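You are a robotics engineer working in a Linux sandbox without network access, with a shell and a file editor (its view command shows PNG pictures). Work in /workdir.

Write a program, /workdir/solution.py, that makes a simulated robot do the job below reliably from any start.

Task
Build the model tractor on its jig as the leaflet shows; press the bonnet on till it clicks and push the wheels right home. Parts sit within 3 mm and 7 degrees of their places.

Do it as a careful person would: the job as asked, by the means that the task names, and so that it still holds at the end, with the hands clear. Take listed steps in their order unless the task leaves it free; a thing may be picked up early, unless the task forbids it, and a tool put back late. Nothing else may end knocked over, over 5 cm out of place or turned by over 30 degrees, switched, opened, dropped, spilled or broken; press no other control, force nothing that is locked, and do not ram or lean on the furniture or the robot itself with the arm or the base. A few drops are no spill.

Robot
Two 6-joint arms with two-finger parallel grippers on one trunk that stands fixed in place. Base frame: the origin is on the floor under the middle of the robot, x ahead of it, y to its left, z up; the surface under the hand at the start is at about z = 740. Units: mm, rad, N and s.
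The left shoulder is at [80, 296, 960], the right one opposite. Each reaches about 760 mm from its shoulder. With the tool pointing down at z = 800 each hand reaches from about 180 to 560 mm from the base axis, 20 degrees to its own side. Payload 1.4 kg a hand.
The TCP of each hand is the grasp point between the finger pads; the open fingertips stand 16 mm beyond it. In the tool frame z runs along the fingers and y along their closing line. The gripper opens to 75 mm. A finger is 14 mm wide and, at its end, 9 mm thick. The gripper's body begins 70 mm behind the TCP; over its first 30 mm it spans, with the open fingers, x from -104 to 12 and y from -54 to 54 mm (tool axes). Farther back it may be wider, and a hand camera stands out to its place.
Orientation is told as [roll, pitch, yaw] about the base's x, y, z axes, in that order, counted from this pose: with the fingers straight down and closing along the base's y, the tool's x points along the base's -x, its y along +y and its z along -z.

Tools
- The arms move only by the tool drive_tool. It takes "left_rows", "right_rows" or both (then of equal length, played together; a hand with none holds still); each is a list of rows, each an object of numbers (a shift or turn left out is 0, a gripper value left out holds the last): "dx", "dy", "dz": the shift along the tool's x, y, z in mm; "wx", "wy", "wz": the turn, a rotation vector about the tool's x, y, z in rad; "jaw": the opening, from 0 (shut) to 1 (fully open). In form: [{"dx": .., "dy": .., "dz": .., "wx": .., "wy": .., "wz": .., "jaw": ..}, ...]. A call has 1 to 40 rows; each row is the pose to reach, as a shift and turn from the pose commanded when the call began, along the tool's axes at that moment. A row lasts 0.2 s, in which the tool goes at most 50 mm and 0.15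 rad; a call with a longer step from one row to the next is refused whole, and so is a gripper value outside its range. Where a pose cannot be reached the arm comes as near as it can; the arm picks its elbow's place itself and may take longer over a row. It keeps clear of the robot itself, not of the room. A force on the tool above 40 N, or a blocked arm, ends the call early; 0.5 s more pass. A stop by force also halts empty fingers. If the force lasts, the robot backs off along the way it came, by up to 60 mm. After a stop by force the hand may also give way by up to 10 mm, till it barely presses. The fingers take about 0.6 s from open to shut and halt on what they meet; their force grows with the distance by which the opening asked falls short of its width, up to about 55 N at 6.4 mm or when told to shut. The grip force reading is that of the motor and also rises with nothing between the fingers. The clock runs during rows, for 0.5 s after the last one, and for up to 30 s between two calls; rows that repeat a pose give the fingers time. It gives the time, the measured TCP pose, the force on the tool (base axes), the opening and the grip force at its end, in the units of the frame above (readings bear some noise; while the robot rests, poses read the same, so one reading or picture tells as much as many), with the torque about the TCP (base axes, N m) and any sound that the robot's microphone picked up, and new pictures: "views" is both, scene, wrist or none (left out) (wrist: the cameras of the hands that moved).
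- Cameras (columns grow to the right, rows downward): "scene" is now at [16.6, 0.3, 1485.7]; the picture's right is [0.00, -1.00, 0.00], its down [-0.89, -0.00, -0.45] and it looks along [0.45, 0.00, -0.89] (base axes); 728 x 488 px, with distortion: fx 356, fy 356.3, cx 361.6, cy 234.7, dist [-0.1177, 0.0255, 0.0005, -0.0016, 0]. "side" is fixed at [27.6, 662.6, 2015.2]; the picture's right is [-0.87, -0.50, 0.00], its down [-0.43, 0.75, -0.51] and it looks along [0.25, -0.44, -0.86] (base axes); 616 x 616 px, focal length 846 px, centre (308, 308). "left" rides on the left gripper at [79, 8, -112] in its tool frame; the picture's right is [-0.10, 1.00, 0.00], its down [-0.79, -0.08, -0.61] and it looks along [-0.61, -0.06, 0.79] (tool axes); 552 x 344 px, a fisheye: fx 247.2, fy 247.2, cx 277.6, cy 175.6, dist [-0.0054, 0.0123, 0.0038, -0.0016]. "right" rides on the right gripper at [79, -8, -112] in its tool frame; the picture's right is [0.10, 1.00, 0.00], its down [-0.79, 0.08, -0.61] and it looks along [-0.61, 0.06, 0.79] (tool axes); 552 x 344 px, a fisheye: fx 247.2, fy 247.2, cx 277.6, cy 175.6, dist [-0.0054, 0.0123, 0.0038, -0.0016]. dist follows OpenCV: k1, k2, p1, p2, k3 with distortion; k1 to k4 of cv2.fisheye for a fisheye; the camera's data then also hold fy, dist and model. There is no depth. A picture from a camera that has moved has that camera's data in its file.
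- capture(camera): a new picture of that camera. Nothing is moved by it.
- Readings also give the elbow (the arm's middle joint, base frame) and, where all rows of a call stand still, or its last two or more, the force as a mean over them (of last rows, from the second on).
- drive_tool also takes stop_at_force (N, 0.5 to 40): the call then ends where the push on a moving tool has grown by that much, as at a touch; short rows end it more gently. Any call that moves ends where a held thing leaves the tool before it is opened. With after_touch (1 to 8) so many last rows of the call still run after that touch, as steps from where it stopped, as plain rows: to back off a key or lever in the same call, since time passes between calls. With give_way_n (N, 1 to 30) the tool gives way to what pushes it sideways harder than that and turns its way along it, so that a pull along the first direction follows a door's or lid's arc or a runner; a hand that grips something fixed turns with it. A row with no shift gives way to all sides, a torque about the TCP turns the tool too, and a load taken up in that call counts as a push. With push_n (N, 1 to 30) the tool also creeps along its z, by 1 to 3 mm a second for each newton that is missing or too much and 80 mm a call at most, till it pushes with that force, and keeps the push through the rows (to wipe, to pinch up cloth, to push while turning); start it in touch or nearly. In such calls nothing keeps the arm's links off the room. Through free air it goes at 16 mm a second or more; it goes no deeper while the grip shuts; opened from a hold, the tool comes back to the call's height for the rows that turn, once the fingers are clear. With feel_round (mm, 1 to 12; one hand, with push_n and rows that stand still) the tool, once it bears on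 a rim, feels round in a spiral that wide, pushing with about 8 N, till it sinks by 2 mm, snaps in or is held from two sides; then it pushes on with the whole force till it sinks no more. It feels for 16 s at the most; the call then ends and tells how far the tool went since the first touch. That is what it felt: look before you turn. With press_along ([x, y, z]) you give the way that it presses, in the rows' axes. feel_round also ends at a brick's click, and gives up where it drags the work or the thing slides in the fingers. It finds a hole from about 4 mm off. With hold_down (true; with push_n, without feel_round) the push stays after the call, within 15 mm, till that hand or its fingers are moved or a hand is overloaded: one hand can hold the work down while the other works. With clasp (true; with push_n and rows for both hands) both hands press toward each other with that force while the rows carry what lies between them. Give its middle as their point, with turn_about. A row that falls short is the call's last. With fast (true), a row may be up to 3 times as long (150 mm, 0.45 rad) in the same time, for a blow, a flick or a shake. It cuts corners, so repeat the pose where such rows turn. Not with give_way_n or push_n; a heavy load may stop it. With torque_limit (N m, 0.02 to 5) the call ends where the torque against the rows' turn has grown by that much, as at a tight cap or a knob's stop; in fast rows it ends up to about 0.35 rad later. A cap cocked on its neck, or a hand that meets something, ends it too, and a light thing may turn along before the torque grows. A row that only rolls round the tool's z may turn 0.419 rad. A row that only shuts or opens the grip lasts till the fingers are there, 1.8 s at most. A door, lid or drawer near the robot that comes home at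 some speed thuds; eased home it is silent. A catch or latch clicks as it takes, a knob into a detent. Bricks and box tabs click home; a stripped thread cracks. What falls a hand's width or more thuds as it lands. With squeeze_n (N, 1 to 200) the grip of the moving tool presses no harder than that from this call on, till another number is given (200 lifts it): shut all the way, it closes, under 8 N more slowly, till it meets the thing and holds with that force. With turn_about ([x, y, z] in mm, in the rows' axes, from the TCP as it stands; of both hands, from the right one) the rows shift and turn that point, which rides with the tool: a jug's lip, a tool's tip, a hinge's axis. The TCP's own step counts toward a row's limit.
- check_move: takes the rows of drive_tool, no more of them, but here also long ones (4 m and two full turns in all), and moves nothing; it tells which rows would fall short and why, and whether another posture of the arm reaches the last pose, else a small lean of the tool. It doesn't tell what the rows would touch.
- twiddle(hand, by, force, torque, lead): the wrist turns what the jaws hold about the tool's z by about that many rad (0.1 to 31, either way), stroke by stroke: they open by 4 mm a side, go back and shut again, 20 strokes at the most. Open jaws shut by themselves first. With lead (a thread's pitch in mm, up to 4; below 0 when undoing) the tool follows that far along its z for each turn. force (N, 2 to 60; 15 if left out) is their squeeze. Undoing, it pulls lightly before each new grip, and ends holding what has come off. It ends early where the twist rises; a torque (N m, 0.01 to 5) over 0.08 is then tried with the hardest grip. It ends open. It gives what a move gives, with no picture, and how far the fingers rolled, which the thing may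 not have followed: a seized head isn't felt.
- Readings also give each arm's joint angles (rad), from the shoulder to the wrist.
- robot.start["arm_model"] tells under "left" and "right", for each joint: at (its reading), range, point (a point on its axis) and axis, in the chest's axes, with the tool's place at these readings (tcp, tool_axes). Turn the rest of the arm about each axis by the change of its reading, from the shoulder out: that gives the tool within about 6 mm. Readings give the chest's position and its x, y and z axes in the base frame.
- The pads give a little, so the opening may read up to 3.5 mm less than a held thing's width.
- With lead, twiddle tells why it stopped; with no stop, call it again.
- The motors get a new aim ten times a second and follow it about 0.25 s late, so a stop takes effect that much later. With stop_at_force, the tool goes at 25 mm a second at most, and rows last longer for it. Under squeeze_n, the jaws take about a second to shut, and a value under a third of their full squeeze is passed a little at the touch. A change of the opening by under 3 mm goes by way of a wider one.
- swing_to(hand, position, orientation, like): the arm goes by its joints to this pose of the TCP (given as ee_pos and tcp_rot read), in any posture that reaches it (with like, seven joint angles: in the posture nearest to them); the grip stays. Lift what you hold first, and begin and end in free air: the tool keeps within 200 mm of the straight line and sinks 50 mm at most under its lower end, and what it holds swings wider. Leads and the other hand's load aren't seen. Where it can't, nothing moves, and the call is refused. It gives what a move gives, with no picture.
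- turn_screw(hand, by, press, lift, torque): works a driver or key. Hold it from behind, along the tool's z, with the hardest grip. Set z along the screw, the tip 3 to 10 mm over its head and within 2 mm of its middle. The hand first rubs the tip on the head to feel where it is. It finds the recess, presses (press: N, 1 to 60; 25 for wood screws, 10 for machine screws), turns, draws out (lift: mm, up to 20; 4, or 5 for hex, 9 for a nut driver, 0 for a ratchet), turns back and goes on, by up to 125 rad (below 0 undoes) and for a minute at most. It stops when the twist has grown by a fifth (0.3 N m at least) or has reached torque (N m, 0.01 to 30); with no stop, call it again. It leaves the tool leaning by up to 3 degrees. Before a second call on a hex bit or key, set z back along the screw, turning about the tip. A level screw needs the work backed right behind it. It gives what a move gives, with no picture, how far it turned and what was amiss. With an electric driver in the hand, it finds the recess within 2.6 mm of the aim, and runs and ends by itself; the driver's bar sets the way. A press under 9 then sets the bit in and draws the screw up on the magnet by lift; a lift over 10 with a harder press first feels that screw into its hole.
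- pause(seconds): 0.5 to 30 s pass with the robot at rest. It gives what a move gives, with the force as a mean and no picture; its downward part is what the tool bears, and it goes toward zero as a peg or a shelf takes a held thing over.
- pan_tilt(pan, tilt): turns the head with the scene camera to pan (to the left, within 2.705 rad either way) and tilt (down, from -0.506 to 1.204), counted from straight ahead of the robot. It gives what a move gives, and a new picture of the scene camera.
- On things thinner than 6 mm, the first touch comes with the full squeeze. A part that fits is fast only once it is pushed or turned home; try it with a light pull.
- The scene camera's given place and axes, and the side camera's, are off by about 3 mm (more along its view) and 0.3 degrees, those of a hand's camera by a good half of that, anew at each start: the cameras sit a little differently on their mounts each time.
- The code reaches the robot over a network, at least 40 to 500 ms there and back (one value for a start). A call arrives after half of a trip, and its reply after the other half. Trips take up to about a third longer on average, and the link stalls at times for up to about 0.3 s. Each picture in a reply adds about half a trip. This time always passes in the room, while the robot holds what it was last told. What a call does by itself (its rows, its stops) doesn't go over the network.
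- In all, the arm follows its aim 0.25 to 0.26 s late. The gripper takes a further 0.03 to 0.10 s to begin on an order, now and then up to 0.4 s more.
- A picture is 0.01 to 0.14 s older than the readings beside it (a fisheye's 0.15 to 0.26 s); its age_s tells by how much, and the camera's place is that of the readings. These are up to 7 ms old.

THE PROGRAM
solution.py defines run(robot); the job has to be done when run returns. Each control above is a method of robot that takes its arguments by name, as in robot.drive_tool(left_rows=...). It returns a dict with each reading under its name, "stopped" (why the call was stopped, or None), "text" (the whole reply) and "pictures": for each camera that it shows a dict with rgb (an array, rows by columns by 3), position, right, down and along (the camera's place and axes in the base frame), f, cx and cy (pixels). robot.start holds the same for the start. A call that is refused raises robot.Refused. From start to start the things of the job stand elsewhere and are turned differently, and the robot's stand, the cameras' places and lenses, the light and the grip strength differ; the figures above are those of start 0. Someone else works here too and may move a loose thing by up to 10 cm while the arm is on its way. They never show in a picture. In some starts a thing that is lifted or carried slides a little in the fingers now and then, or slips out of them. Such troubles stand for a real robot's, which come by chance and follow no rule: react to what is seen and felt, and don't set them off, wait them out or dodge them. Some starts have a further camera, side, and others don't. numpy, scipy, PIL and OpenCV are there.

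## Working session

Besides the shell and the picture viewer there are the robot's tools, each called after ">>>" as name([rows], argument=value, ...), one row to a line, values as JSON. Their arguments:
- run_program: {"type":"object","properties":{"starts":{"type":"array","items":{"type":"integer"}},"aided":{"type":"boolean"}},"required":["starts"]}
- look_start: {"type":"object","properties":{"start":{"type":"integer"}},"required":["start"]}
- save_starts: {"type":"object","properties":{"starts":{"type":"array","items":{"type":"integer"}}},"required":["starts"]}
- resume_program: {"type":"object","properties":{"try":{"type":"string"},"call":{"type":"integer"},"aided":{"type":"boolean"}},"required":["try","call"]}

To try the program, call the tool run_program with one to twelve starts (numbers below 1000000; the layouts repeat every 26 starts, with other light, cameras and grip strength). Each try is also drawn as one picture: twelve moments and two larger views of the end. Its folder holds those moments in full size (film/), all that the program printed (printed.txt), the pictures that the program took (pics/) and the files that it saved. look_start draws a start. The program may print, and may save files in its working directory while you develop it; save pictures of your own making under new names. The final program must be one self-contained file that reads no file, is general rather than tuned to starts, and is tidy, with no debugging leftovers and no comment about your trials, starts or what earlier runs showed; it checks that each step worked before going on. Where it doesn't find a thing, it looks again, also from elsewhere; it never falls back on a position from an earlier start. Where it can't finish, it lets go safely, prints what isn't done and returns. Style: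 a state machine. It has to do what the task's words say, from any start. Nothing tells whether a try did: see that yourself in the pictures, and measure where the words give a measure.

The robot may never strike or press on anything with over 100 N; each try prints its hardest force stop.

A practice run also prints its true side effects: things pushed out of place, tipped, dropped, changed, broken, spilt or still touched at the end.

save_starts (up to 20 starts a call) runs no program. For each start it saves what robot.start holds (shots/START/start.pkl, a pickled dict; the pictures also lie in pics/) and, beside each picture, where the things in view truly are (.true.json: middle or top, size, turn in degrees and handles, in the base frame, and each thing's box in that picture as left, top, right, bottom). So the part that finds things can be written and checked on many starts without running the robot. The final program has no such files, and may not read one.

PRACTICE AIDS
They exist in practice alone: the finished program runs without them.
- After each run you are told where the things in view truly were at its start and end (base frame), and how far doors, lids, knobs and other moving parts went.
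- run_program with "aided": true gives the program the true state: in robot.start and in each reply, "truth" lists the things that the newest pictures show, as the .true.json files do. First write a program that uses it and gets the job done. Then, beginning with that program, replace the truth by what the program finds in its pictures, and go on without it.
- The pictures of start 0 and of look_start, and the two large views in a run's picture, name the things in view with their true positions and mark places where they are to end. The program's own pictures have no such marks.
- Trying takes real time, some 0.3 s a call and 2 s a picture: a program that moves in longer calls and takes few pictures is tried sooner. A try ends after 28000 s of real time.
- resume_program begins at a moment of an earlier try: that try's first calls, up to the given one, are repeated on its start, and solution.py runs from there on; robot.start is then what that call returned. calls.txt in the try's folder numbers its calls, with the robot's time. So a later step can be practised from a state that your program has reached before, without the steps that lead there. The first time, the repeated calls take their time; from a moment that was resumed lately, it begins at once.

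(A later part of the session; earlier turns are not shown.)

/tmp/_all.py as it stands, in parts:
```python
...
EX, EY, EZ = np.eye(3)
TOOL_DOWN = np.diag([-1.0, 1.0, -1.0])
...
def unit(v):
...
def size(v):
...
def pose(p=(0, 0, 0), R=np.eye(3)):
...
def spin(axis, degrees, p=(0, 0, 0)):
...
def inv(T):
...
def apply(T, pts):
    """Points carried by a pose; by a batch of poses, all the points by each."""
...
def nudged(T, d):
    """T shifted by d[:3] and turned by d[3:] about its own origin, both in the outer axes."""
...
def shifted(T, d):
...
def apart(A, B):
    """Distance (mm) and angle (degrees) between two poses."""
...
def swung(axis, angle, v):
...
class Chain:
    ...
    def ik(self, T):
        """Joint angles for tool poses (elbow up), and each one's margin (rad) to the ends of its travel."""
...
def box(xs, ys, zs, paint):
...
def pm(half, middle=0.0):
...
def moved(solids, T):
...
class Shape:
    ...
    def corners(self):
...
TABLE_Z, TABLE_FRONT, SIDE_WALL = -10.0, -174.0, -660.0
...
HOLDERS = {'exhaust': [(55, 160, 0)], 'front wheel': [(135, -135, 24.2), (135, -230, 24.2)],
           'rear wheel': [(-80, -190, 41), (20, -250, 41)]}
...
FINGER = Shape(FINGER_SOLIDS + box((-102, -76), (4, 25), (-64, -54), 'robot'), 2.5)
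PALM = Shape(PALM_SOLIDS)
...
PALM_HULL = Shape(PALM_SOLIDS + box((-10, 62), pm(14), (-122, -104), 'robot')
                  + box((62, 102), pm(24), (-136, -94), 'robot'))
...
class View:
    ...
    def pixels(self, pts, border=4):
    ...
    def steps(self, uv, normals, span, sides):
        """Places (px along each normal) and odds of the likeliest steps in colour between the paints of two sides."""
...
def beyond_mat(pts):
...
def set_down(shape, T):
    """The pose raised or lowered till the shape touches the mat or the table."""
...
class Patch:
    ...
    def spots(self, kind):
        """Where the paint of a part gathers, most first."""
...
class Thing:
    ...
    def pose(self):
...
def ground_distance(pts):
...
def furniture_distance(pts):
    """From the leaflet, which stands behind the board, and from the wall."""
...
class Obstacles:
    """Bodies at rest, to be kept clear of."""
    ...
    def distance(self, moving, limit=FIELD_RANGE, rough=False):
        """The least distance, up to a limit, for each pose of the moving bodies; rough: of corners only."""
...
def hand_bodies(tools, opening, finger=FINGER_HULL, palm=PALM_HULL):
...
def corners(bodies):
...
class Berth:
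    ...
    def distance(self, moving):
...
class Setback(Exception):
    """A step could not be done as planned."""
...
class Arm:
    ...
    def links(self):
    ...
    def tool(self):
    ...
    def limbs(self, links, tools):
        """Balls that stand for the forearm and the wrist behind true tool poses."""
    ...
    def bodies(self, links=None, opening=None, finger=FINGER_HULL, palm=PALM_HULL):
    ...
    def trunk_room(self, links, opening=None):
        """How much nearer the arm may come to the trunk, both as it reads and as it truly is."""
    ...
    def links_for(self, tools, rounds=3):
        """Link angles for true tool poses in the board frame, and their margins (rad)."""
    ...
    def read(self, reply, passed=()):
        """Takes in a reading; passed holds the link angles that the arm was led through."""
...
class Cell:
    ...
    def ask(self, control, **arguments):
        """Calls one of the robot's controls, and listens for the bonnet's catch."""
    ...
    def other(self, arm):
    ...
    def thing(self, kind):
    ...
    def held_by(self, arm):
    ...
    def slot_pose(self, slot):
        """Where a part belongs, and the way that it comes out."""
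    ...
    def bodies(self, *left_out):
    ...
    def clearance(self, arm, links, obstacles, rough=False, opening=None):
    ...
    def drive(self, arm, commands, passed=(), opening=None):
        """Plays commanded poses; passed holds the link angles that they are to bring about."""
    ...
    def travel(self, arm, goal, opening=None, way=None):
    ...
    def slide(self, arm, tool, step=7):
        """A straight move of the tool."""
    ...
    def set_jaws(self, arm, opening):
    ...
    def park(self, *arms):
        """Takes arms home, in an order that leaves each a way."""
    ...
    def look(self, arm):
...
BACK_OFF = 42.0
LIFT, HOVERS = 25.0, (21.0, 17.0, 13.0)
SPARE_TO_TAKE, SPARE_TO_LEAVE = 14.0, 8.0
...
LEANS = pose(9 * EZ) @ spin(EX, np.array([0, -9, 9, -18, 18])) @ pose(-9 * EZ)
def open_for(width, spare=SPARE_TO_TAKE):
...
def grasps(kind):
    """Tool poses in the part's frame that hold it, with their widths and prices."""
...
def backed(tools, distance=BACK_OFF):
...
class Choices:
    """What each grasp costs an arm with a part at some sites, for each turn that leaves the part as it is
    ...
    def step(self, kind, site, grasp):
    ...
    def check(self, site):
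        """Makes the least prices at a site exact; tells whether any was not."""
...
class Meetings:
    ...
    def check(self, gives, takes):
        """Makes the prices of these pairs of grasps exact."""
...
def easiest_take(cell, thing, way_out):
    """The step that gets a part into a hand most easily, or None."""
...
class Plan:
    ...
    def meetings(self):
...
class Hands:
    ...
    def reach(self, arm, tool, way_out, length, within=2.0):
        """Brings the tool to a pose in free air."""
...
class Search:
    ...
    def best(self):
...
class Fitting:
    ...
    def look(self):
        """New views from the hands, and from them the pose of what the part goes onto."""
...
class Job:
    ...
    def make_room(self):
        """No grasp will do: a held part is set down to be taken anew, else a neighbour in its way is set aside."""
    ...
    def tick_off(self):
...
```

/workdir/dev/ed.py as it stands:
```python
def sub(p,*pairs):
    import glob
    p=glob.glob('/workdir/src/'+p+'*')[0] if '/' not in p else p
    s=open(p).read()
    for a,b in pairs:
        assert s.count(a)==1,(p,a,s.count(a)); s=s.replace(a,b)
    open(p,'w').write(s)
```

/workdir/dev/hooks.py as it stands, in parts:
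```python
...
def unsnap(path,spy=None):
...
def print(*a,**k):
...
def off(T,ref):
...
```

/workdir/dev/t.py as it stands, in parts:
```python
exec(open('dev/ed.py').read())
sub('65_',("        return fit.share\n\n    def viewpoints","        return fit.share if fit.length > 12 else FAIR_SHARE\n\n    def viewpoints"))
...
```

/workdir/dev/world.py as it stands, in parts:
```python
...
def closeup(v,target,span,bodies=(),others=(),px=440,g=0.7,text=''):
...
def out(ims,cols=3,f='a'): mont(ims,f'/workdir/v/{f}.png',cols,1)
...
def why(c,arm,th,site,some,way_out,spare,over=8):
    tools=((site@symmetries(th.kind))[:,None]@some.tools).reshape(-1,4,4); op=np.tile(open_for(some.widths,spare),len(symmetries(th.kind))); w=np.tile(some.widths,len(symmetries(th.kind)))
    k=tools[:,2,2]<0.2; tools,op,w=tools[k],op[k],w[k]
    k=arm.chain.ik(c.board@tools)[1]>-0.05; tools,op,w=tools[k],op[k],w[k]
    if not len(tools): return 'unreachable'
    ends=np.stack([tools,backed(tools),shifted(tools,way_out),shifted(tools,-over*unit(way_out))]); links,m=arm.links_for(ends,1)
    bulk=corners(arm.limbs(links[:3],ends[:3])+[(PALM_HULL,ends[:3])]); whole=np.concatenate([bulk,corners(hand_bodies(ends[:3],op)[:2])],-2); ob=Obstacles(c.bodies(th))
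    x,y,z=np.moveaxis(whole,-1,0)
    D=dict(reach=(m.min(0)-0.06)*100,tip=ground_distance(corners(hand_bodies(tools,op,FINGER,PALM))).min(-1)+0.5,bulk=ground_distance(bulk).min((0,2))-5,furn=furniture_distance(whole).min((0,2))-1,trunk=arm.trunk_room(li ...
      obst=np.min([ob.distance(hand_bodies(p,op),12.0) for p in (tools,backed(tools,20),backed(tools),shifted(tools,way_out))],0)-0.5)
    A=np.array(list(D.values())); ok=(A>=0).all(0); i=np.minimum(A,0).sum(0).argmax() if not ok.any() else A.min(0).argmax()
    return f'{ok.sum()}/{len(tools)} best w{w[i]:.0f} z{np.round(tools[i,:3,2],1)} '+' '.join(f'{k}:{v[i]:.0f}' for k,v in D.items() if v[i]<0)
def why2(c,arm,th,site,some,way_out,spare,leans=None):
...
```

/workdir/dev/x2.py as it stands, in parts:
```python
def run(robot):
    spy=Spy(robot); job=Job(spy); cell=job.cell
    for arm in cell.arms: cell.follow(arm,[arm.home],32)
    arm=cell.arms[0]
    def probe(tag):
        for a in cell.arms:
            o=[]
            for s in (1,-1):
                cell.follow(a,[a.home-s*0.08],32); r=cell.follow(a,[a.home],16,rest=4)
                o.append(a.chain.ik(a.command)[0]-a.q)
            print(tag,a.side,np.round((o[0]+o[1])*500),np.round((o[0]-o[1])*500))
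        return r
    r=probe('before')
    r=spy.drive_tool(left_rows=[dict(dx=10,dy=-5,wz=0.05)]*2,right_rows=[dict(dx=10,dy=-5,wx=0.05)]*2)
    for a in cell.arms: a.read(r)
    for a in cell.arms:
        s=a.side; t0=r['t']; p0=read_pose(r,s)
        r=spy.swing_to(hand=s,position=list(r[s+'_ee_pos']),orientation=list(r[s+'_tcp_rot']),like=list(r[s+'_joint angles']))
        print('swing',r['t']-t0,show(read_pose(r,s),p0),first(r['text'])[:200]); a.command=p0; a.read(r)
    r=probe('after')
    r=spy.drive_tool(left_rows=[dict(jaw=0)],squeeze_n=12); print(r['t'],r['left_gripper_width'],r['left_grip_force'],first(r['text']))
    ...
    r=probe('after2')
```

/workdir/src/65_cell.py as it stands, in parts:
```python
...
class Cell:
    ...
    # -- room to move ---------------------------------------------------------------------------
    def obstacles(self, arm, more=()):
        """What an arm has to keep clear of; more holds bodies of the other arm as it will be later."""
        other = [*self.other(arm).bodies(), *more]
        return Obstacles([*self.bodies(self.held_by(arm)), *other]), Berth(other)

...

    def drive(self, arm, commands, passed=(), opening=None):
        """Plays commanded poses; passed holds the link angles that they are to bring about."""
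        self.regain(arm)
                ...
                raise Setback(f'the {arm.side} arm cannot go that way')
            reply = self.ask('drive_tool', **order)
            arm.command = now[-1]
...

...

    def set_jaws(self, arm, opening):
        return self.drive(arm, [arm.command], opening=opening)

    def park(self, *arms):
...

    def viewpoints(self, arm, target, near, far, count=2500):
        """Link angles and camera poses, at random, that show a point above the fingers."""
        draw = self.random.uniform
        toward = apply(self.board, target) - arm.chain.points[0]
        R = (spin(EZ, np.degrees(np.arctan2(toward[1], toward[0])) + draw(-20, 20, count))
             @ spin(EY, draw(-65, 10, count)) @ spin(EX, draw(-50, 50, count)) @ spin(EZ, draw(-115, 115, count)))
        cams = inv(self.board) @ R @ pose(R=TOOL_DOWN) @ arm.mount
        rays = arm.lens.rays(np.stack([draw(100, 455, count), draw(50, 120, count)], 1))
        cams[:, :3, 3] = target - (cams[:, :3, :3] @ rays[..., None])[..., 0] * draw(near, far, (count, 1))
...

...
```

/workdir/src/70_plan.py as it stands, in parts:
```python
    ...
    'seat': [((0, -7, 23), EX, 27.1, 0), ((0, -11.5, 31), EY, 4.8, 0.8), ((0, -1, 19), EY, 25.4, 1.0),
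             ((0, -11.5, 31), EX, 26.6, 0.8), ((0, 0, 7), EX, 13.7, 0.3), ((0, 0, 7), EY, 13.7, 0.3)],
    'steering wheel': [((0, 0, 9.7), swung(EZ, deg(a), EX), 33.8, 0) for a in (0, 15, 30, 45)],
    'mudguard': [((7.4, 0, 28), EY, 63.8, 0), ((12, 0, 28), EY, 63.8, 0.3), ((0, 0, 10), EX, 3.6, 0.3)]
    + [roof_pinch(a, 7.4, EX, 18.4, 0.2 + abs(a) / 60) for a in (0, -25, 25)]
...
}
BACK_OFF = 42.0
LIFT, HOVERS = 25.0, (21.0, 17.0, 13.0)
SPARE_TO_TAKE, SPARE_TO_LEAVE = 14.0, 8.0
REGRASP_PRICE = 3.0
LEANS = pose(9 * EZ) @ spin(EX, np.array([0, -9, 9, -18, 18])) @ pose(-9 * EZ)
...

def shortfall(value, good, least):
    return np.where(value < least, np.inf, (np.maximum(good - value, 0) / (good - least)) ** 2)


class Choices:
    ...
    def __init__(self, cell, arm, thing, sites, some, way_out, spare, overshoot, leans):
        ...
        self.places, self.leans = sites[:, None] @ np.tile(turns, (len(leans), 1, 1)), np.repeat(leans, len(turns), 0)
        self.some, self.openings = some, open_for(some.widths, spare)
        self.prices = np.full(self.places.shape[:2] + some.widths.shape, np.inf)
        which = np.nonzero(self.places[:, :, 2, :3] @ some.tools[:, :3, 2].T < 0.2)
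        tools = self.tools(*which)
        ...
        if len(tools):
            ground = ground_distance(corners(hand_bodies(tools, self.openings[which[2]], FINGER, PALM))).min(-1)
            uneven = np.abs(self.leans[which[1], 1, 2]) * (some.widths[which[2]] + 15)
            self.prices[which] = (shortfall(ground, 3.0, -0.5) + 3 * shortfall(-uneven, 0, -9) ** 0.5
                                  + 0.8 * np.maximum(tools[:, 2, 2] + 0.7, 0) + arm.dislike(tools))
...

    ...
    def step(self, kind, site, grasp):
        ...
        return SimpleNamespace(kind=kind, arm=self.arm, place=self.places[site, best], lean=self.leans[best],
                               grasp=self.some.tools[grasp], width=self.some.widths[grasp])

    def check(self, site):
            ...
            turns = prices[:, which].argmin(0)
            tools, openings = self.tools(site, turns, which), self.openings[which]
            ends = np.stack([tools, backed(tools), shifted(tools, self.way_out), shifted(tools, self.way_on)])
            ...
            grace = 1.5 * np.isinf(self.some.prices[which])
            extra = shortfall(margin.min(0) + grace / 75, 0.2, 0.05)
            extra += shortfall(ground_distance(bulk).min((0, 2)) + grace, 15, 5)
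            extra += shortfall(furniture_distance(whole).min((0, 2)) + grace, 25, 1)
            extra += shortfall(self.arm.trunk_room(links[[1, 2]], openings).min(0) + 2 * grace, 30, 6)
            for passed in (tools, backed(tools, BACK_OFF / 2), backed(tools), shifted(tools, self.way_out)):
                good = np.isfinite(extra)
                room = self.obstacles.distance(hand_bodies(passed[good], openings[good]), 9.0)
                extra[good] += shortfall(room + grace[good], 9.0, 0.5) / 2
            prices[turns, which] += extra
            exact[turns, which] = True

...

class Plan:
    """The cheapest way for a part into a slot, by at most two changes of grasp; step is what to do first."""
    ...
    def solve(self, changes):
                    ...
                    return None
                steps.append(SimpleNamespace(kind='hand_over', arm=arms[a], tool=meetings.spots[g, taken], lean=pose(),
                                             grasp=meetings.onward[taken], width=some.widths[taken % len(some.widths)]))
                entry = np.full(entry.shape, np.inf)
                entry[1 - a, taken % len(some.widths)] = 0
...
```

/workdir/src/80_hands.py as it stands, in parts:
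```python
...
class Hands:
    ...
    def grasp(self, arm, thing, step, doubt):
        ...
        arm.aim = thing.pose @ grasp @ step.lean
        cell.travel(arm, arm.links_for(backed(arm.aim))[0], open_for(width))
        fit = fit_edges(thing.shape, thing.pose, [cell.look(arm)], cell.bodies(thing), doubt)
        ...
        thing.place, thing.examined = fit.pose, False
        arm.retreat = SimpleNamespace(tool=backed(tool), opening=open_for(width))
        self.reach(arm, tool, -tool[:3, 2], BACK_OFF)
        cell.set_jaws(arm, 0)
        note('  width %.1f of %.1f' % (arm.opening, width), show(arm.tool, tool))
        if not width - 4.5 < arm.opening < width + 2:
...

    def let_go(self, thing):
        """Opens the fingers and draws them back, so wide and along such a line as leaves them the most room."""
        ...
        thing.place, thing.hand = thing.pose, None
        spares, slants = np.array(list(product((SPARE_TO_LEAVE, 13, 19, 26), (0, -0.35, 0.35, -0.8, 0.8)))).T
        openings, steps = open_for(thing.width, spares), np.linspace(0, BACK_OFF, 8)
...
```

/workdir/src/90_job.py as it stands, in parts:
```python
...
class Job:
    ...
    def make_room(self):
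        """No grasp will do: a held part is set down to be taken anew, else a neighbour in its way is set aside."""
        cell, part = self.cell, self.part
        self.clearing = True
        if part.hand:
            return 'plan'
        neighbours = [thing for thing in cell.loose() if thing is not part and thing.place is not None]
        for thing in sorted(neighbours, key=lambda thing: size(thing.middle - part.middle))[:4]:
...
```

```bash
cd /workdir; cat > dev/s3.py <<'E'
exec(open('/workdir/dev/world.py').read())
note=lambda *a:None
j=unsnap(sorted(glob.glob(f'/workdir/runs/030_start3/snap_*make_room.pkl'))[-1])[0]; c=j.cell; p=j.part; sl=j.todo[0]
place,wo=c.slot_pose(sl); ctr=place[:3,3]; ob=Obstacles(c.bodies(p))
def terms(arm,tools,w):
    op=np.full(len(tools),w+8.)
    ends=np.stack([tools,backed(tools),shifted(tools,wo*29),shifted(tools,-8*wo)]); links,m=arm.links_for(ends,2)
    bulk=corners(arm.limbs(links[:3],ends[:3])+[(PALM_HULL,ends[:3])])
    return dict(reach=(m.min(0)-0.05)*100,tip=ground_distance(corners(hand_bodies(tools,op,FINGER,PALM))).min(-1)+0.5,bulk=ground_distance(bulk).min((0,2))-5,trunk=arm.trunk_room(links[[1,2]],op).min(0)-6,
      obst=np.min([ob.distance(hand_bodies(q,op),12.0) for q in (tools,backed(tools,20),backed(tools),shifted(tools,wo*29))],0)-0.5),links[0]
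rng=np.random.default_rng(0)
for name in ('face','tread'):
  n=60000
  if name=='face':
    f=swung(EX,rng.uniform(-1.7,1.7,n),-EZ); y=np.outer(rng.choice([-1,1],n),EX); a=rng.uniform(0,2*np.pi,n); pt=ctr+swung(EX,a,EZ)*rng.uniform(13,20,n)[:,None]; w=11.9
    k=((pt-ctr)*f).sum(1)<-5
  else:
    y=swung(EX,rng.uniform(0,2*np.pi,n),EY); b=rng.uniform(-np.pi,np.pi,n); f=np.cos(b)[:,None]*EX+np.sin(b)[:,None]*np.cross(y,EX); pt=ctr+0*f; w=47; k=f[:,2]<0.1
  tools=pose(pt-f*rng.uniform(3,12,n)[:,None],np.stack([np.cross(y,f),y,f],-1))[k]
  for arm in c.arms:
    t=tools[arm.chain.ik(c.board@tools)[1]>-0.03][:2500]
    D,q=terms(arm,t,w); A=np.array(list(D.values())); best=np.argsort(-A.min(0))
    for i in best[[0,5,20]]: print(name,arm.side,'z',np.round(t[i,:3,2],2),'x',np.round(t[i,:3,0],1),'tcp',t[i,:3,3]-ctr,' '.join(f'{k}:{v[i]:.1f}' for k,v in D.items() if v[i]<6),np.round(q[i],1))
E
OMP_NUM_THREADS=1 timeout 500 python3 dev/s3.py
```

```text
face left z [ 0.  -0.8 -0.6] x [ 0.   0.6 -0.8] tcp [ 0.  12.7 16.8] obst:-2.7 [ 0.5  0.4  2.4 -0.3  0.8 -0.8]
face left z [ 0.  -0.9 -0.5] x [ 0.   0.5 -0.9] tcp [ 0.  12.6 15.8] bulk:-2.4 obst:-3.1 [ 0.5  0.5  2.4 -0.5  0.7 -0.7]
face left z [ 0.  -0.1 -1. ] x [ 0.   1.  -0.1] tcp [ 0.  -7.3 22.1] obst:-3.5 [ 0.9  0.7  1.6  0.7  1.5 -0.7]
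face right z [ 0.   0.7 -0.8] x [ 0.  -0.7 -0.7] tcp [  0.  -21.   14.5] obst:-3.6 [ 0.7  0.5  2.1  0.   1.1 -0.8]
face right z [ 0.   0.1 -1. ] x [ 0.  -1.  -0.1] tcp [ 0.   6.1 20.1] obst:-4.0 [ 0.9  0.8  1.4  0.8  1.5 -0.7]
face right z [ 0.   0.3 -0.9] x [ 0.  -0.9 -0.3] tcp [ 0.   3.  20.7] obst:-4.2 [ 0.9  0.6  1.7  0.6  1.4 -0.8]
tread left z [ 0.2  0.6 -0.8] x [ 1.  -0.1  0.2] tcp [-2.3 -7.1  9.1] reach:-3.9 trunk:0.2 obst:1.9 [ 1.1  1.   1.3  1.3  2.  -2. ]
tread left z [ 0.2 -0.9 -0.3] x [-1.  -0.2 -0. ] tcp [-1.2  6.7  2. ] tip:-0.2 bulk:1.0 trunk:-2.0 obst:-4.9 [ 0.4  0.9  2.4 -1.3  0.6  1.1]
tread left z [ 0.3  0.6 -0.8] x [ 1.  -0.2  0.2] tcp [-1.9 -4.3  5.5] reach:-3.2 trunk:-5.5 obst:0.6 [ 1.1  1.   1.4  1.3  2.1 -2. ]
tread right z [ 0.2  0.2 -0.9] x [-1.   0.1 -0.2] tcp [-1.1 -0.9  4.2] trunk:2.9 obst:-4.8 [0.8 0.6 1.8 0.4 1.6 0.8]
tread right z [-0.4  0.2 -0.9] x [-0.9 -0.1  0.4] tcp [ 2.7 -1.3  6.4] obst:-5.4 [0.7 1.1 1.  1.2 1.2 0.5]
tread right z [-0.3  0.1 -0.9] x [-0.9 -0.1  0.3] tcp [ 3.9 -1.8 11. ] obst:-6.9 [0.7 1.1 1.1 1.2 1.3 0.5]
```

```bash
cd /workdir; cat > dev/s3.py <<'E'
exec(open('/workdir/dev/world.py').read())
note=lambda *a:None
def terms(c,ob,arm,tools,w):
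    op=np.full(len(tools),w+7.); wo=EZ
    ends=np.stack([tools,backed(tools),shifted(tools,wo*25),shifted(tools,-3*wo)]); links,m=arm.links_for(ends,2)
    bulk=corners(arm.limbs(links[:3],ends[:3])+[(PALM_HULL,ends[:3])]); whole=np.concatenate([bulk,corners(hand_bodies(ends[:3],op)[:2])],-2)
    return dict(reach=(m.min(0)-0.05)*100,tip=ground_distance(corners(hand_bodies(tools,op,FINGER,PALM))).min(-1)+2,bulk=ground_distance(bulk).min((0,2))-5,furn=furniture_distance(whole).min((0,2))-1,
      obst=np.min([ob.distance(hand_bodies(q,op),12.0) for q in (tools,backed(tools,20),backed(tools),shifted(tools,wo*25))],0)-0.5),links[0]
rng=np.random.default_rng(0)
for run,s,fam in (('030',6,[((0,-11.5,33),EX,26.6)]),('028',23,[((7.4,0,28),EY,63.8),((7.4,0,39),EX,18.4),((2,0,20),EZ,40.5)]),('030',18,[((7.4,0,28),EY,63.8),((11,0,39),EZ,3),((2,0,20),EZ,40.5)])):
  j=unsnap(sorted(glob.glob(f'/workdir/runs/{run}_start{s}/snap_*make_room.pkl'))[0])[0]; c=j.cell; p=j.part; ob=Obstacles(c.bodies(p))
  print(s,p.kind,p.middle,apply(p.pose,p.shape.skin).min(0),apply(p.pose,p.shape.skin).max(0))
  for pt,line,w in fam:
    n=40000; y=np.outer(rng.choice([-1,1],n),p.pose[:3,:3]@line); y=unit(y+rng.normal(0,0.12,(n,3))); f=unit(np.cross(y,rng.normal(0,1,(n,3)))); k=f[:,2]<0
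    tools=pose(apply(p.pose,np.array(pt,float))-f*rng.uniform(6,12,n)[:,None],np.stack([np.cross(y,f),y,f],-1))[k]
    for arm in c.arms:
      t=tools[arm.chain.ik(c.board@tools)[1]>-0.03][:1500]
      if len(t)<6: continue
      D,q=terms(c,ob,arm,t,w); A=np.array(list(D.values())); best=np.argsort(-A.min(0))
      for i in best[[0,5]]: print('  ',w,arm.side,'z',np.round(t[i,:3,2],2),'off %.0f'%np.degrees(np.arccos(abs(t[i,:3,1]@p.pose[:3,:3]@line))),' '.join(f'{k}:{v[i]:.1f}' for k,v in D.items() if v[i]<6))
E
OMP_NUM_THREADS=1 timeout 500 python3 dev/s3.py
```

```text
6 seat [261.3 246.3   8.4] [246.1 230.7 -10.1] [276.3 261.6  26.9]
   26.6 left z [ 0.8  0.  -0.6] off 9 reach:-1.0 bulk:-1.9 furn:2.6
   26.6 left z [ 0.8  0.1 -0.6] off 0 reach:-1.1 bulk:-1.6 furn:-3.3
23 mudguard [199.4 121.4   2. ] [176.8  98.4  -9.4] [226.7 153.8  18.3]
   63.8 left z [ 0.5  0.2 -0.8] off 15 reach:-5.3 tip:-4.3 bulk:-3.9 furn:-3.6 obst:-2.6
   63.8 left z [ 0.7  0.3 -0.7] off 18 tip:-3.3 bulk:-7.7 furn:-3.1 obst:-9.2
   63.8 right z [ 0.6  0.3 -0.7] off 14 tip:-1.3 bulk:1.6 furn:-1.0 obst:-1.7
   63.8 right z [ 0.6  0.4 -0.7] off 13 tip:1.3 bulk:-1.2 furn:-4.2 obst:-1.7
   18.4 left z [ 0.6 -0.6 -0.5] off 23 tip:1.7 bulk:-2.9 furn:2.1 obst:3.5
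   18.4 left z [ 0.4 -0.8 -0.4] off 13 tip:-3.5 bulk:-11.0 furn:-5.8
   18.4 right z [ 1.   0.1 -0.3] off 25 tip:-15.3 bulk:-22.3 obst:-6.5
   18.4 right z [ 0.9 -0.2 -0.2] off 24 tip:-25.1 bulk:-32.1 furn:5.8 obst:-9.2
   40.5 left z [ 0.5 -0.5 -0.7] off 25 tip:1.9 bulk:1.8 furn:4.3
   40.5 left z [ 0.5 -0.4 -0.8] off 20 tip:-0.1 furn:4.8
   40.5 right z [ 0.4  0.3 -0.9] off 14 reach:2.1 tip:-6.2 obst:-6.5
   40.5 right z [ 0.7 -0.2 -0.7] off 21 reach:4.7 tip:-6.9 bulk:-1.2 obst:1.1
18 mudguard [221.8 168.4   3.4] [200.6 138.6  -7.3] [250.2 189.3  13. ]
   63.8 left z [ 0.8 -0.2 -0.6] off 22 reach:-4.3 tip:-0.0 bulk:-20.7 furn:-14.3
   63.8 left z [ 0.7 -0.4 -0.6] off 12 reach:-6.3 tip:1.3 bulk:-25.7 furn:-19.8
   3 left z [ 0.8  0.5 -0.3] off 17 reach:-55.5 bulk:-69.3 furn:-18.3 obst:1.4
   3 left z [ 0.9  0.4 -0.2] off 21 reach:1.4 bulk:-81.8 furn:-17.3 obst:-7.4
   40.5 left z [ 0.8  0.3 -0.5] off 24 reach:4.9 tip:-0.6 bulk:-45.0 furn:-10.5 obst:-2.6
   40.5 left z [ 0.8  0.3 -0.4] off 26 tip:-2.8 bulk:-60.3 furn:-12.3
```

```bash
cd /workdir; cat src/10_geo* | sed -n 1,124p | grep -v "^$" | head -110; cat src/00*
```

```text
# ----------------------------------------------------------------------------------------------
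# Poses (4 x 4 matrices, mm) and cameras
# ----------------------------------------------------------------------------------------------
EX, EY, EZ = np.eye(3)
TOOL_DOWN = np.diag([-1.0, 1.0, -1.0])
deg = np.radians
def unit(v):
    v = np.asarray(v, float)
    return v / (np.linalg.norm(v, axis=-1, keepdims=True) + 1e-12)
def size(v):
    return np.linalg.norm(v, axis=-1)
def flip(R):
    return np.swapaxes(R, -1, -2)
def turn(w):
    """Rotation matrices of rotation vectors."""
    w = np.array(w, float)
    return Rotation.from_rotvec(w.reshape(-1, 3)).as_matrix().reshape(w.shape + (3,))
def turn_of(R):
    return Rotation.from_matrix(R[..., :3, :3].reshape(-1, 3, 3)).as_rotvec().reshape(R.shape[:-2] + (3,))
def pose(p=(0, 0, 0), R=np.eye(3)):
    T = np.zeros(np.broadcast_shapes(np.shape(p)[:-1], np.shape(R)[:-2]) + (4, 4))
    T[..., :3, :3], T[..., :3, 3], T[..., 3, 3] = R, p, 1
    return T
def spin(axis, degrees, p=(0, 0, 0)):
    return pose(p, turn(unit(axis) * deg(degrees)[..., None]))
def inv(T):
    R = flip(T[..., :3, :3])
    return pose(-(R @ T[..., :3, 3:])[..., 0], R)
def apply(T, pts):
    """Points carried by a pose; by a batch of poses, all the points by each."""
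    pts = np.asarray(pts, float)
    return pts @ flip(T[..., :3, :3]) + (T[..., None, :3, 3] if pts.ndim > 1 and T.ndim > 2 else T[..., :3, 3])
def nudged(T, d):
    """T shifted by d[:3] and turned by d[3:] about its own origin, both in the outer axes."""
    return pose(T[..., :3, 3] + d[..., :3], turn(d[..., 3:]) @ T[..., :3, :3])
def shifted(T, d):
    return pose(T[..., :3, 3] + d, T[..., :3, :3])
def gap(A, B):
    """The nudge that takes A to B."""
    return np.concatenate([B[..., :3, 3] - A[..., :3, 3], turn_of(B[..., :3, :3] @ flip(A[..., :3, :3]))], -1)
def apart(A, B):
    """Distance (mm) and angle (degrees) between two poses."""
    d = gap(A, B)
    return size(d[..., :3]), np.degrees(size(d[..., 3:]))
def rigid(T):
    """The same pose, rid of rounding errors in its axes."""
    return pose(T[:3, 3], turn(turn_of(T)))
def camera_pose(picture):
    return rigid(pose(picture['position'], np.stack([picture[key] for key in ('right', 'down', 'along')], 1)))
class Lens:
    """Maps between camera axes (right, down, along) and pixels."""
    def __init__(self, picture):
        self.f = np.array([picture['f'], picture.get('fy', picture['f'])], float)
        self.c = np.array([picture['cx'], picture['cy']], float) + PIXEL_ORIGIN
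        self.fisheye = picture.get('model') == 'fisheye'
        self.k = np.r_[np.asarray(picture.get('dist', []), float), np.zeros(5)][:5]
        self.height, self.width = picture['rgb'].shape[:2]
    def _bend(self, a):
        k, s = self.k, a * a
        return a * (1 + s * (k[0] + s * (k[1] + s * (k[2] + s * k[3]))))
    def _distort(self, xy):
        k, x, y = self.k, xy[..., 0], xy[..., 1]
        s = np.minimum(x * x + y * y, 3.0)
        g = 1 + s * (k[0] + s * (k[1] + s * k[4]))
        return np.stack([x * g + 2 * k[2] * x * y + k[3] * (s + 2 * x * x),
                         y * g + k[2] * (s + 2 * y * y) + 2 * k[3] * x * y], -1)
    def project(self, p):
        if self.fisheye:
            r = np.hypot(p[..., 0], p[..., 1]) + 1e-9
            a = np.arctan2(r, p[..., 2])
            bent = self._bend(np.minimum(a, 1.3)) + np.maximum(a - 1.3, 0)
            xy = p[..., :2] * (bent / r)[..., None]
        else:
            xy = self._distort(p[..., :2] / np.maximum(p[..., 2:], 1e-3))
        return xy * self.f + self.c
    def rays(self, uv):
        d = (np.asarray(uv, float) - self.c) / self.f
        if self.fisheye:
            r = np.hypot(d[..., 0], d[..., 1]) + 1e-12
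            a = r.copy()
            for _ in range(6):
                a += r - self._bend(a)
            return np.concatenate([d * (np.sin(a) / r)[..., None], np.cos(a)[..., None]], -1)
        xy = d.copy()
        for _ in range(15):
            xy += d - self._distort(xy)
        return unit(np.concatenate([xy, np.ones_like(xy[..., :1])], -1))
"""Builds the model tractor on its jig, in the order of the leaflet."""
import re
from contextlib import suppress
from copy import copy
from functools import cached_property, lru_cache, partial, reduce
from itertools import count, product
from types import SimpleNamespace

import cv2
import numpy as np
from scipy import ndimage
from scipy.sparse.csgraph import shortest_path
from scipy.spatial import ConvexHull, KDTree
from scipy.spatial.transform import Rotation

PIXEL_ORIGIN = -0.5
FIELD_RANGE = 22.0
```

```bash
cd /workdir; python3 - <<'E'
exec(open('dev/ed.py').read())
sub('70_',
('''SPARE_TO_TAKE, SPARE_TO_LEAVE = 14.0, 8.0
''','''SPARE_TO_TAKE, SPARE_TO_LEAVE, SPARED_IF_TIGHT = 14.0, 8.0, 7.0
'''),
('''def shortfall(value, good, least):
    return np.where(value < least, np.inf, (np.maximum(good - value, 0) / (good - least)) ** 2)
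''','''def squeeze_for(kind, width):
    """Squeezed hard across its thin rim, a part may shoot out of the fingers."""
    return 20 if kind in ('mudguard', 'steering wheel') and width > 30 else 200


def shortfall(value, good, least, stretch=1e-9):
    """A price that grows to 1 as a value falls from good to least, and steeply for a last stretch below that."""
    price = (np.maximum(good - value, 0) / (good - least)) ** 2 + 4 * np.maximum(least - value, 0) / stretch
    return np.where(value < least - stretch, np.inf, price)
'''),
('''        self.some, self.openings = some, open_for(some.widths, spare)
        self.prices = np.full(self.places.shape[:2] + some.widths.shape, np.inf)
''','''        self.some, self.openings = some, open_for(some.widths, np.array([[spare], [spare - SPARED_IF_TIGHT]]))
        self.prices = np.full(self.places.shape[:2] + some.widths.shape, np.inf)
        self.tight = np.zeros(self.prices.shape, np.int8)
'''),
('self.openings[which[2]], FINGER, PALM','self.openings[0, which[2]], FINGER, PALM'),
('shortfall(ground, 3.0, -0.5) +','shortfall(ground, 3.0, -0.5, 1.5) +'),
('''                               grasp=self.some.tools[grasp], width=self.some.widths[grasp])
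''','''                               grasp=self.some.tools[grasp], width=self.some.widths[grasp],
                               opening=self.openings[self.tight[site, best, grasp], grasp])

    def crowding(self, tools, openings, grace):
        """A price for the nearness of other things to the hand, as it comes and goes."""
        prices = np.zeros(len(tools))
        for passed in (tools, backed(tools, BACK_OFF / 2), backed(tools), shifted(tools, self.way_out)):
            good = np.isfinite(prices)
            room = self.obstacles.distance(hand_bodies(passed[good], openings[good]), 9.0)
            prices[good] += shortfall(room + grace[good], 9.0, 0.5) / 2
        return prices
'''),
('self.tools(site, turns, which), self.openings[which]','self.tools(site, turns, which), self.openings[0, which]'),
('grace / 75, 0.2, 0.05)','grace / 75, 0.2, 0.05, 0.025)'),
('+ grace, 15, 5)','+ grace, 15, 5, 4)'),
('+ grace, 25, 1)','+ grace, 25, 1, 2)'),
('+ 2 * grace, 30, 6)','+ 2 * grace, 30, 6, 3)'),
('''            for passed in (tools, backed(tools, BACK_OFF / 2), backed(tools), shifted(tools, self.way_out)):
                good = np.isfinite(extra)
                room = self.obstacles.distance(hand_bodies(passed[good], openings[good]), 9.0)
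                extra[good] += shortfall(room + grace[good], 9.0, 0.5) / 2
            prices[turns, which] += extra
''','''            crowding = np.full(len(which), np.inf)
            for tight in (0, 1):
                rest = np.isfinite(extra) & np.isinf(crowding)
                crowding[rest] = 3 * tight + self.crowding(tools[rest], self.openings[tight, which[rest]], grace[rest])
                self.tight[site, turns[rest], which[rest]] = tight
            prices[turns, which] += extra + crowding
'''),
('''                steps.append(SimpleNamespace(kind='hand_over', arm=arms[a], tool=meetings.spots[g, taken], lean=pose(),
                                             grasp=meetings.onward[taken], width=some.widths[taken % len(some.widths)]))
''','''                width = some.widths[taken % len(some.widths)]
                steps.append(SimpleNamespace(kind='hand_over', arm=arms[a], tool=meetings.spots[g, taken], lean=pose(),
                                             grasp=meetings.onward[taken], width=width, opening=open_for(width)))
'''),
('''class Plan:''','''def pushed(shape, T, point, way, length):
    """The poses that a lying part passes as a fingertip pushes a point of it along a level way."""
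    poses = [T]
    for _ in range(int(length / 5)):
        lever = (point - apply(poses[-1], shape.middle)) * (1, 1, 0)
        angle = np.degrees(np.cross(lever, 5 * way)[2] / (lever @ lever + (0.6 * shape.radius) ** 2))
        poses.append(pose(point + 5 * way) @ spin(EZ, angle) @ pose(-point) @ poses[-1])
        point = point + 5 * way
    return np.array(poses)


def free_pushes(cell, thing):
    """Pushes, at random, that leave a part clear of all else and on the same level."""
    shape, obstacles, pushes = thing.shape, Obstacles(cell.bodies(thing)), []
    skin = apply(thing.place, shape.skin)
    skin = skin[skin[:, 2] < skin[:, 2].min() + 14]
    for angle, share, length in cell.random.uniform((0, 0.1, 15), (2 * np.pi, 0.9, 65), (120, 3)):
        way, across = swung(EZ, angle, EX), skin @ swung(EZ, angle, EY)
        point = skin[np.argmin(skin @ way + 3 * np.abs(across - across.min() - share * np.ptp(across)))]
        poses = pushed(shape, thing.place, point, way, length)
        room, pts = obstacles.distance([(shape, poses)]), apply(poses[-1], shape.corners)
        if (room.min() > min(room[0] - 0.5, 4) and np.ptp(set_down(shape, poses)[:, 2, 3]) < 2
                and apart(poses[0], poses[-1])[1] < 50 and furniture_distance(pts).min() > 0 and pts[:, 0].min() > TABLE_FRONT + 30):
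            pushes.append(SimpleNamespace(kind='nudge', start=point - 16 * way, shift=way * (length + 8), place=poses[-1]))
    return pushes[:40]


def easiest_nudge(cell, thing):
    """The push with shut fingers that brings a part to where it is most easily taken, else nearer; or None."""
    pushes, some = free_pushes(cell, thing), grasps(thing.kind)
    sites = np.array([thing.place] + [push.place for push in pushes])
    prices = 30 + apply(sites, thing.shape.middle)[:, 0] / 10
    for arm in cell.arms:
        choices = Choices(cell, arm, thing, sites, some, EZ * LIFT, SPARE_TO_TAKE, 3, LEANS[:1])
        for site in range(len(sites)):
            choices.check(site)
        prices = np.minimum(prices, (choices.least + some.prices).min(1))
    options = []
    for price, push in sorted(zip(prices[1:], pushes), key=lambda pair: pair[0]):
        ground = TABLE_Z * (beyond_mat(push.start) > 8)
        for arm in cell.arms:
            tools = pose(push.start) @ cell.tool_turns(arm, push.start, 500) @ pose(-14 * EZ)
            tools = shifted(tools, np.outer(ground + 3 - corners(hand_bodies(tools, 0)[:2])[..., 2].min(-1), EZ))
            tools = tools[arm.chain.ik(cell.board @ tools)[1] > 0.03][:120]
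            extra = np.zeros(len(tools))
            for shift, left_out in ((0, None), (DESCENT * EZ / 2, None), (DESCENT * EZ, None), (push.shift / 2, thing), (push.shift, thing)):
                good = np.isfinite(extra)
                if good.any():
                    links, margin = arm.links_for(shifted(tools[good], shift), 1)
                    room = cell.clearance(arm, links, cell.obstacles(arm, left_out=left_out), False, 0)
                    extra[good] += (shortfall(margin, 0.2, 0.04) + shortfall(np.minimum(room, arm.trunk_room(links, 0)), 4, 1)) / 3
            if np.isfinite(extra).any():
                options.append((price + extra.min(), SimpleNamespace(arm=arm, tool=tools[extra.argmin()], **vars(push))))
        if len(options) > 3:
            break
    note('  nudges', len(pushes), np.sort(prices[1:])[:6], [round(float(option[0]), 1) for option in options])
    return min(options, key=lambda option: option[0])[1] if options else None


class Plan:'''),
('BACK_OFF = 42.0\n','BACK_OFF, DESCENT = 42.0, 45.0\n'),
("""    'mudguard': [((7.4, 0, 28), EY, 63.8, 0), ((12, 0, 28), EY, 63.8, 0.3),""","""    'mudguard': [((7.4, 0, 28), EY, 63.8, 0.5), ((12, 0, 28), EY, 63.8, 0.8),"""),
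("((0, -11.5, 31), EX, 26.6, 0.8),","((0, -11.5, 32), EX, 26.6, 0.8),"),
)
sub('65_',
('''    def obstacles(self, arm, more=()):''','''    def obstacles(self, arm, more=(), left_out=None):'''),
('*self.bodies(self.held_by(arm)), *other','*self.bodies(self.held_by(arm), left_out), *other'),
('''    def drive(self, arm, commands, passed=(), opening=None):''','''    def drive(self, arm, commands, passed=(), opening=None, **limits):'''),
("reply = self.ask('drive_tool', **order)","reply = self.ask('drive_tool', **order, **limits)"),
('''    def set_jaws(self, arm, opening):
        return self.drive(arm, [arm.command], opening=opening)
''','''    def set_jaws(self, arm, opening, squeeze=200):
        return self.drive(arm, [arm.command], opening=opening, squeeze_n=squeeze)
'''),
('''    def viewpoints(self, arm, target, near, far, count=2500):
        """Link angles and camera poses, at random, that show a point above the fingers."""
        draw = self.random.uniform
        toward = apply(self.board, target) - arm.chain.points[0]
        R = (spin(EZ, np.degrees(np.arctan2(toward[1], toward[0])) + draw(-20, 20, count))
             @ spin(EY, draw(-65, 10, count)) @ spin(EX, draw(-50, 50, count)) @ spin(EZ, draw(-115, 115, count)))
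        cams = inv(self.board) @ R @ pose(R=TOOL_DOWN) @ arm.mount
''','''    def tool_turns(self, arm, target, count):
        """Turns of the tool, at random, such as the arm may take near a point."""
        draw, toward = self.random.uniform, apply(self.board, target) - arm.chain.points[0]
        R = (spin(EZ, np.degrees(np.arctan2(toward[1], toward[0])) + draw(-20, 20, count))
             @ spin(EY, draw(-65, 10, count)) @ spin(EX, draw(-50, 50, count)) @ spin(EZ, draw(-115, 115, count)))
        return pose(R=(inv(self.board) @ R)[:, :3, :3] @ TOOL_DOWN)

    def viewpoints(self, arm, target, near, far, count=2500):
        """Link angles and camera poses, at random, that show a point above the fingers."""
        draw, cams = self.random.uniform, self.tool_turns(arm, target, count) @ arm.mount
'''))
sub('80_',
('''arm.links_for(backed(arm.aim))[0], open_for(width))''','''arm.links_for(backed(arm.aim))[0], step.opening)'''),
('tool=backed(tool), opening=open_for(width))','tool=backed(tool), opening=step.opening)'),
('cell.set_jaws(arm, 0)\n','cell.set_jaws(arm, 0, squeeze_for(thing.kind, width))\n'),
('product((SPARE_TO_LEAVE, 13, 19, 26),','product((3.5, SPARE_TO_LEAVE, 13, 19, 26),'),
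('''    def let_go(self, thing):''','''    def nudge(self, thing, step):
        cell, arm = self.cell, step.arm
        cell.park(cell.other(arm))
        arm.aim = step.tool
        cell.travel(arm, arm.links_for(shifted(step.tool, DESCENT * EZ))[0], 0)
        cell.look(arm)
        arm.retreat = SimpleNamespace(tool=arm.tool, opening=0)
        self.reach(arm, step.tool, EZ, DESCENT, 3.0)
        thing.place, thing.examined, thing.overview = step.place, False, None
        cell.slide(arm, shifted(step.tool, step.shift), 4)
        cell.slide(arm, shifted(step.tool, step.shift - 10 * unit(step.shift) + DESCENT * EZ))

    def let_go(self, thing):'''))
sub('90_',
('''        """No grasp will do: a held part is set down to be taken anew, else a neighbour in its way is set aside."""''',
'''        """No grasp will do: the part, or a neighbour in its way, is set down elsewhere; or the part is nudged."""'''),
('''        if part.hand:
            return 'plan'
        neighbours''','''        if part.hand:
            return 'plan'
        neighbours'''),
('''        for arm in cell.arms:
            arm.letdowns = []
        part.examined = False
        raise Setback(f'no grasp takes the {part.kind} to its place')
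''','''        if part.kind not in HOLDERS:
            self.step = easiest_take(cell, part, EZ * LIFT) or easiest_nudge(cell, part)
            if self.step:
                return self.step.kind
        part.examined = False
        raise Setback(f'no grasp takes the {part.kind} to its place')

    def nudge(self):
        self.hands.nudge(self.part, self.step)
        self.clearing = False
        return 'examine'
'''))
E
grep -n "def distance" -A6 src/55*; cat > dev/s4.py <<'E'
exec(open('/workdir/dev/world.py').read())
for run,s,i in (('030',3,0),('030',3,-1),('030',6,0),('030',10,0),('030',18,0),('028',23,0)):
  j=unsnap(sorted(glob.glob(f'/workdir/runs/{run}_start{s}/snap_*make_room.pkl'))[i])[0]; c=j.cell; p=j.part
  t0=time.time(); pl=Plan(c,p,j.todo[0]); print(s,p.kind,pl.price,pl.step and (pl.step.width,pl.step.opening),'%.1fs'%(time.time()-t0))
  if p.kind not in HOLDERS and (pl.price>9):
    t0=time.time(); st=easiest_nudge(c,p); print('   %.1fs'%(time.time()-t0), st and (st.arm.side,st.start,st.shift,st.tool[:3,2],off(p.place,st.place)))
E
OMP_NUM_THREADS=1 timeout 550 python3 dev/s4.py
```

```text
63:    def distance(self, moving, limit=FIELD_RANGE, rough=False):
64-        """The least distance, up to a limit, for each pose of the moving bodies; rough: of corners only."""
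65-        least = np.full(len(moving[0][1]), limit)
66-        for shape, poses in moving:
67-            middles = apply(self.inverses, apply(poses, shape.middle))
68-            near = size(np.maximum(np.maximum(self.lo - middles, middles - self.hi), 0)) < shape.radius + limit
69-            if near.any():
--
102:    def distance(self, moving):
103-        far = FIELD_RANGE / self.SCALE
104-        return self.tree.query(outline_points(moving), eps=0.1, distance_upper_bound=far)[0].min(-1) * self.SCALE
3 mudguard 5.345077167148509 (np.float64(63.8), np.float64(75.0)) 1.4s
3 front wheel inf None 1.3s
6 seat inf None 0.2s
   2.0s ('left', array([259.6, 268.3,   0.6]), array([ -4. , -27.2,   0. ]), array([ 0.7,  0. , -0.7]), '[0.6 13.8 0.0|-0.0 -0.0 -15.3]')
10 mudguard inf None 0.2s
   9.7s ('right', array([101.8, -36.6,   3.1]), array([-3.5, 64.5,  0. ]), array([-0. ,  0.7, -0.8]), '[6.7 -58.9 -0.0|0.0 0.0 -15.0]')
18 mudguard inf None 0.1s
   0.1s None
23 mudguard inf None 0.1s
   5.1s ('left', array([200.7, 162.5,   0.8]), array([  8.1, -37.6,   0. ]), array([ 0.4, -0.6, -0.6]), '[5.8 19.5 0.0|0.0 -0.0 20.2]')
```

```bash
cd /workdir; python3 - <<'E'
exec(open('dev/ed.py').read())
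sub('dev/world.py',("reach=(m.min(0)-0.06)*100","reach=(m.min(0)-0.025)*100"),(".min(-1)+0.5,bulk=ground_distance(bulk).min((0,2))-5,furn=furniture_distance(whole).min((0,2))-1,trunk=arm.trunk_room(links[[1,2]],op).min(0)-6",".min(-1)+2,bulk=ground_distance(bulk).min((0,2))-1,furn=furniture_distance(whole).min((0,2))+1,trunk=arm.trunk_room(links[[1,2]],op).min(0)-3"),("f'{k}:{v[i]:.0f}'","f'{k}:{v[i]:.1f}'"))
E
cat > dev/s2.py <<'E'
exec(open('/workdir/dev/world.py').read())
for run,s,i in (('030',3,-1),('030',6,0),('030',10,0)):
  j=unsnap(sorted(glob.glob(f'/workdir/runs/{run}_start{s}/snap_*make_room.pkl'))[i])[0]; c=j.cell; p=j.part; sl=j.todo[0]; some=grasps(p.kind)
  print(s,sl.name)
  place,wo=c.slot_pose(sl)
  for a in c.arms:
    if i==0: print('  take',why2(c,a,p,p.place,some,EZ*LIFT,7,LEANS))
    else: print('  fit ',why2(c,a,p,place,some,wo*(sl.depth+13),1))
  print([ (t.kind,t.middle) for t in c.things if t.place is not None and size(t.middle-p.middle)<90])
E
OMP_NUM_THREADS=1 timeout 500 python3 dev/s2.py
```

```text
3 front wheel, left
  fit  l: 0/762 w12 z[ 0.  -0.9 -0.5] obst:-1.5 | 0/1048 w47 z[ 0.2 -1.  -0.3] trunk:-0.4 obst:-4.6
  fit  r: 0/700 w12 z[ 0.   0.3 -0.9] obst:-2.9 | 0/1072 w47 z[ 0.2 -0.5 -0.9] reach:-3.9
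[('front wheel', array([ 135.1, -229.9,   23.9]))]
6 seat
  take l: 0/36 w27 z[ 0.9  0.1 -0.5] bulk:-16.6 | 0/36 w27 z[ 0.8 -0.  -0.6] reach:-3.6 bulk:-3.8
  take r: 
[('seat', array([261.3, 246.3,   8.4]))]
10 mudguard, left
  take l: 0/25 w3 z[ 0.1 -0.6 -0.8] obst:-2.9 | 0/26 w64 z[ 0.7 -0.2 -0.6] bulk:-0.5 obst:-9.0
  take r: 0/77 w3 z[ 0.2  0.1 -1. ] obst:-0.7 | 0/32 w64 z[ 0.3 -0.1 -0.9] obst:-4.3
[('mudguard', array([98.2, -4. ,  9.4]))]
```

```bash
cd /workdir; cat > dev/s5.py <<'E'
exec(open('/workdir/dev/world.py').read())
cands=[]
for s in (1,3,6):
  for f in sorted(glob.glob(f'/workdir/runs/030_start{s}/snap_*tick_off.pkl'))[::3]:
    c=unsnap(f)[0].cell
    for v in c.views:
      if v.rgb.shape[1]!=552 or v.trust<1: continue
      for sh,T in v.robot:
        if sh is PALM:
          p=apply(T,(79,0,-112)); d=p-v.eye
          if 120<size(d)<450 and v.pixels(apply(T,np.array([(110,0,-80),(110,0,-150),(50,0,-150)])))[1].all(): cands.append((abs(unit(d)@T[:3,1])-size(d)/2000,v,T,p))
cands.sort(key=lambda x:-x[0]); print([round(x[0],2) for x in cands[:12]])
CAM=Shape(box((-10, 62), pm(14), (-122, -104), 'robot')+ box((62, 102), pm(24), (-136, -94), 'robot'))
seen=[];ims=[]
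for sc,v,T,p in cands:
    if any(size(v.eye-e)<5 for e in seen): continue
    seen.append(v.eye); ims.append(closeup(v,p,150,[(CAM,T)],[],px=400,g=0.6))
    if len(ims)==4: break
out(ims,4)
E
OMP_NUM_THREADS=1 timeout 500 python3 dev/s5.py
```

```text
[np.float64(0.8), np.float64(0.8), np.float64(0.79), np.float64(0.79), np.float64(0.79), np.float64(0.79), np.float64(0.78), np.float64(0.77), np.float64(0.77), np.float64(0.77), np.float64(0.76), np.float64(0.76)]
```

View /workdir/v/a.png

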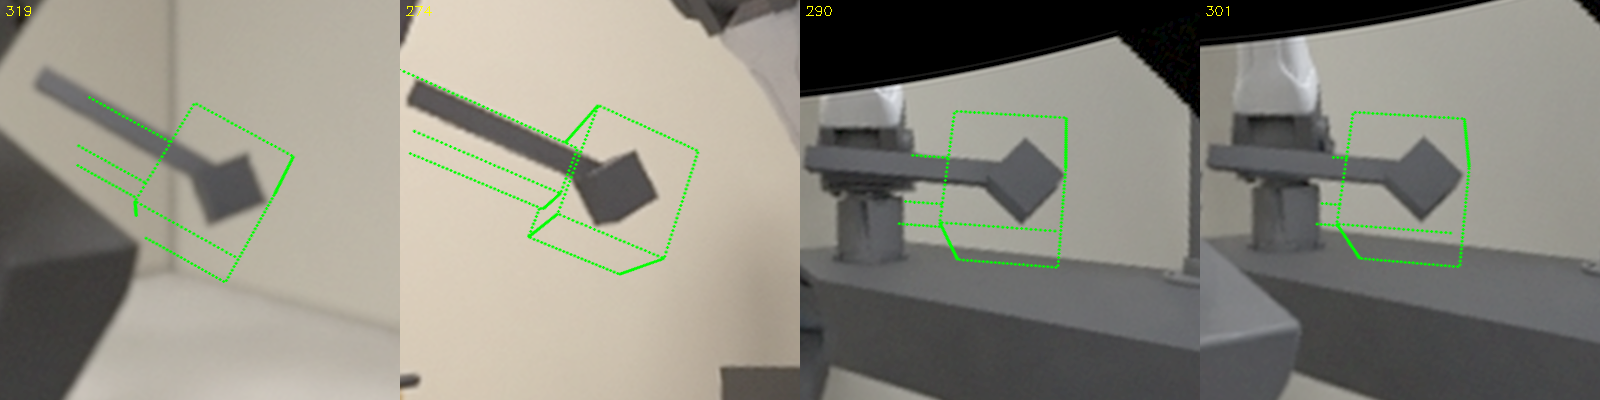

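```bash
cd /workdir; python3 - <<'E'
s=open('dev/s5.py').read()
s=s.replace("CAM=Shape(box((-10, 62), pm(14), (-122, -104), 'robot')+ box((62, 102), pm(24), (-136, -94), 'robot'))","CAM=Shape(box((0, 80), pm(13), (-127, -115), 'robot')+ moved(box(pm(11.5), pm(21), (-22, 1), 'robot'), spin(EY,-37.7,(79,0,-112))))")
s=s.replace("cands.sort(key=lambda x:-x[0])","cands.sort(key=lambda x:-x[0]); c2=sorted(cands,key=lambda x:abs(unit(x[3]-x[1].eye)@x[2][:3,1])+size(x[3]-x[1].eye)/400); cands=cands[:1]+cands[3:4]+cands[8:9]+cands[30:31]+c2[::4]")
s=s.replace("len(ims)==4","len(ims)==8").replace("[(CAM,T)]","[(CAM,T),(PALM,T)]").replace("p,150,","apply(T,(45,0,-112)),170,")
open('dev/s5.py','w').write(s)
E
OMP_NUM_THREADS=1 timeout 500 python3 dev/s5.py
```

```text
[np.float64(0.8), np.float64(0.79), np.float64(0.77), np.float64(0.61), np.float64(-0.11), np.float64(-0.14), np.float64(-0.1), np.float64(0.02), np.float64(0.1), np.float64(0.1), np.float64(0.16), np.float64(0.09)]
```

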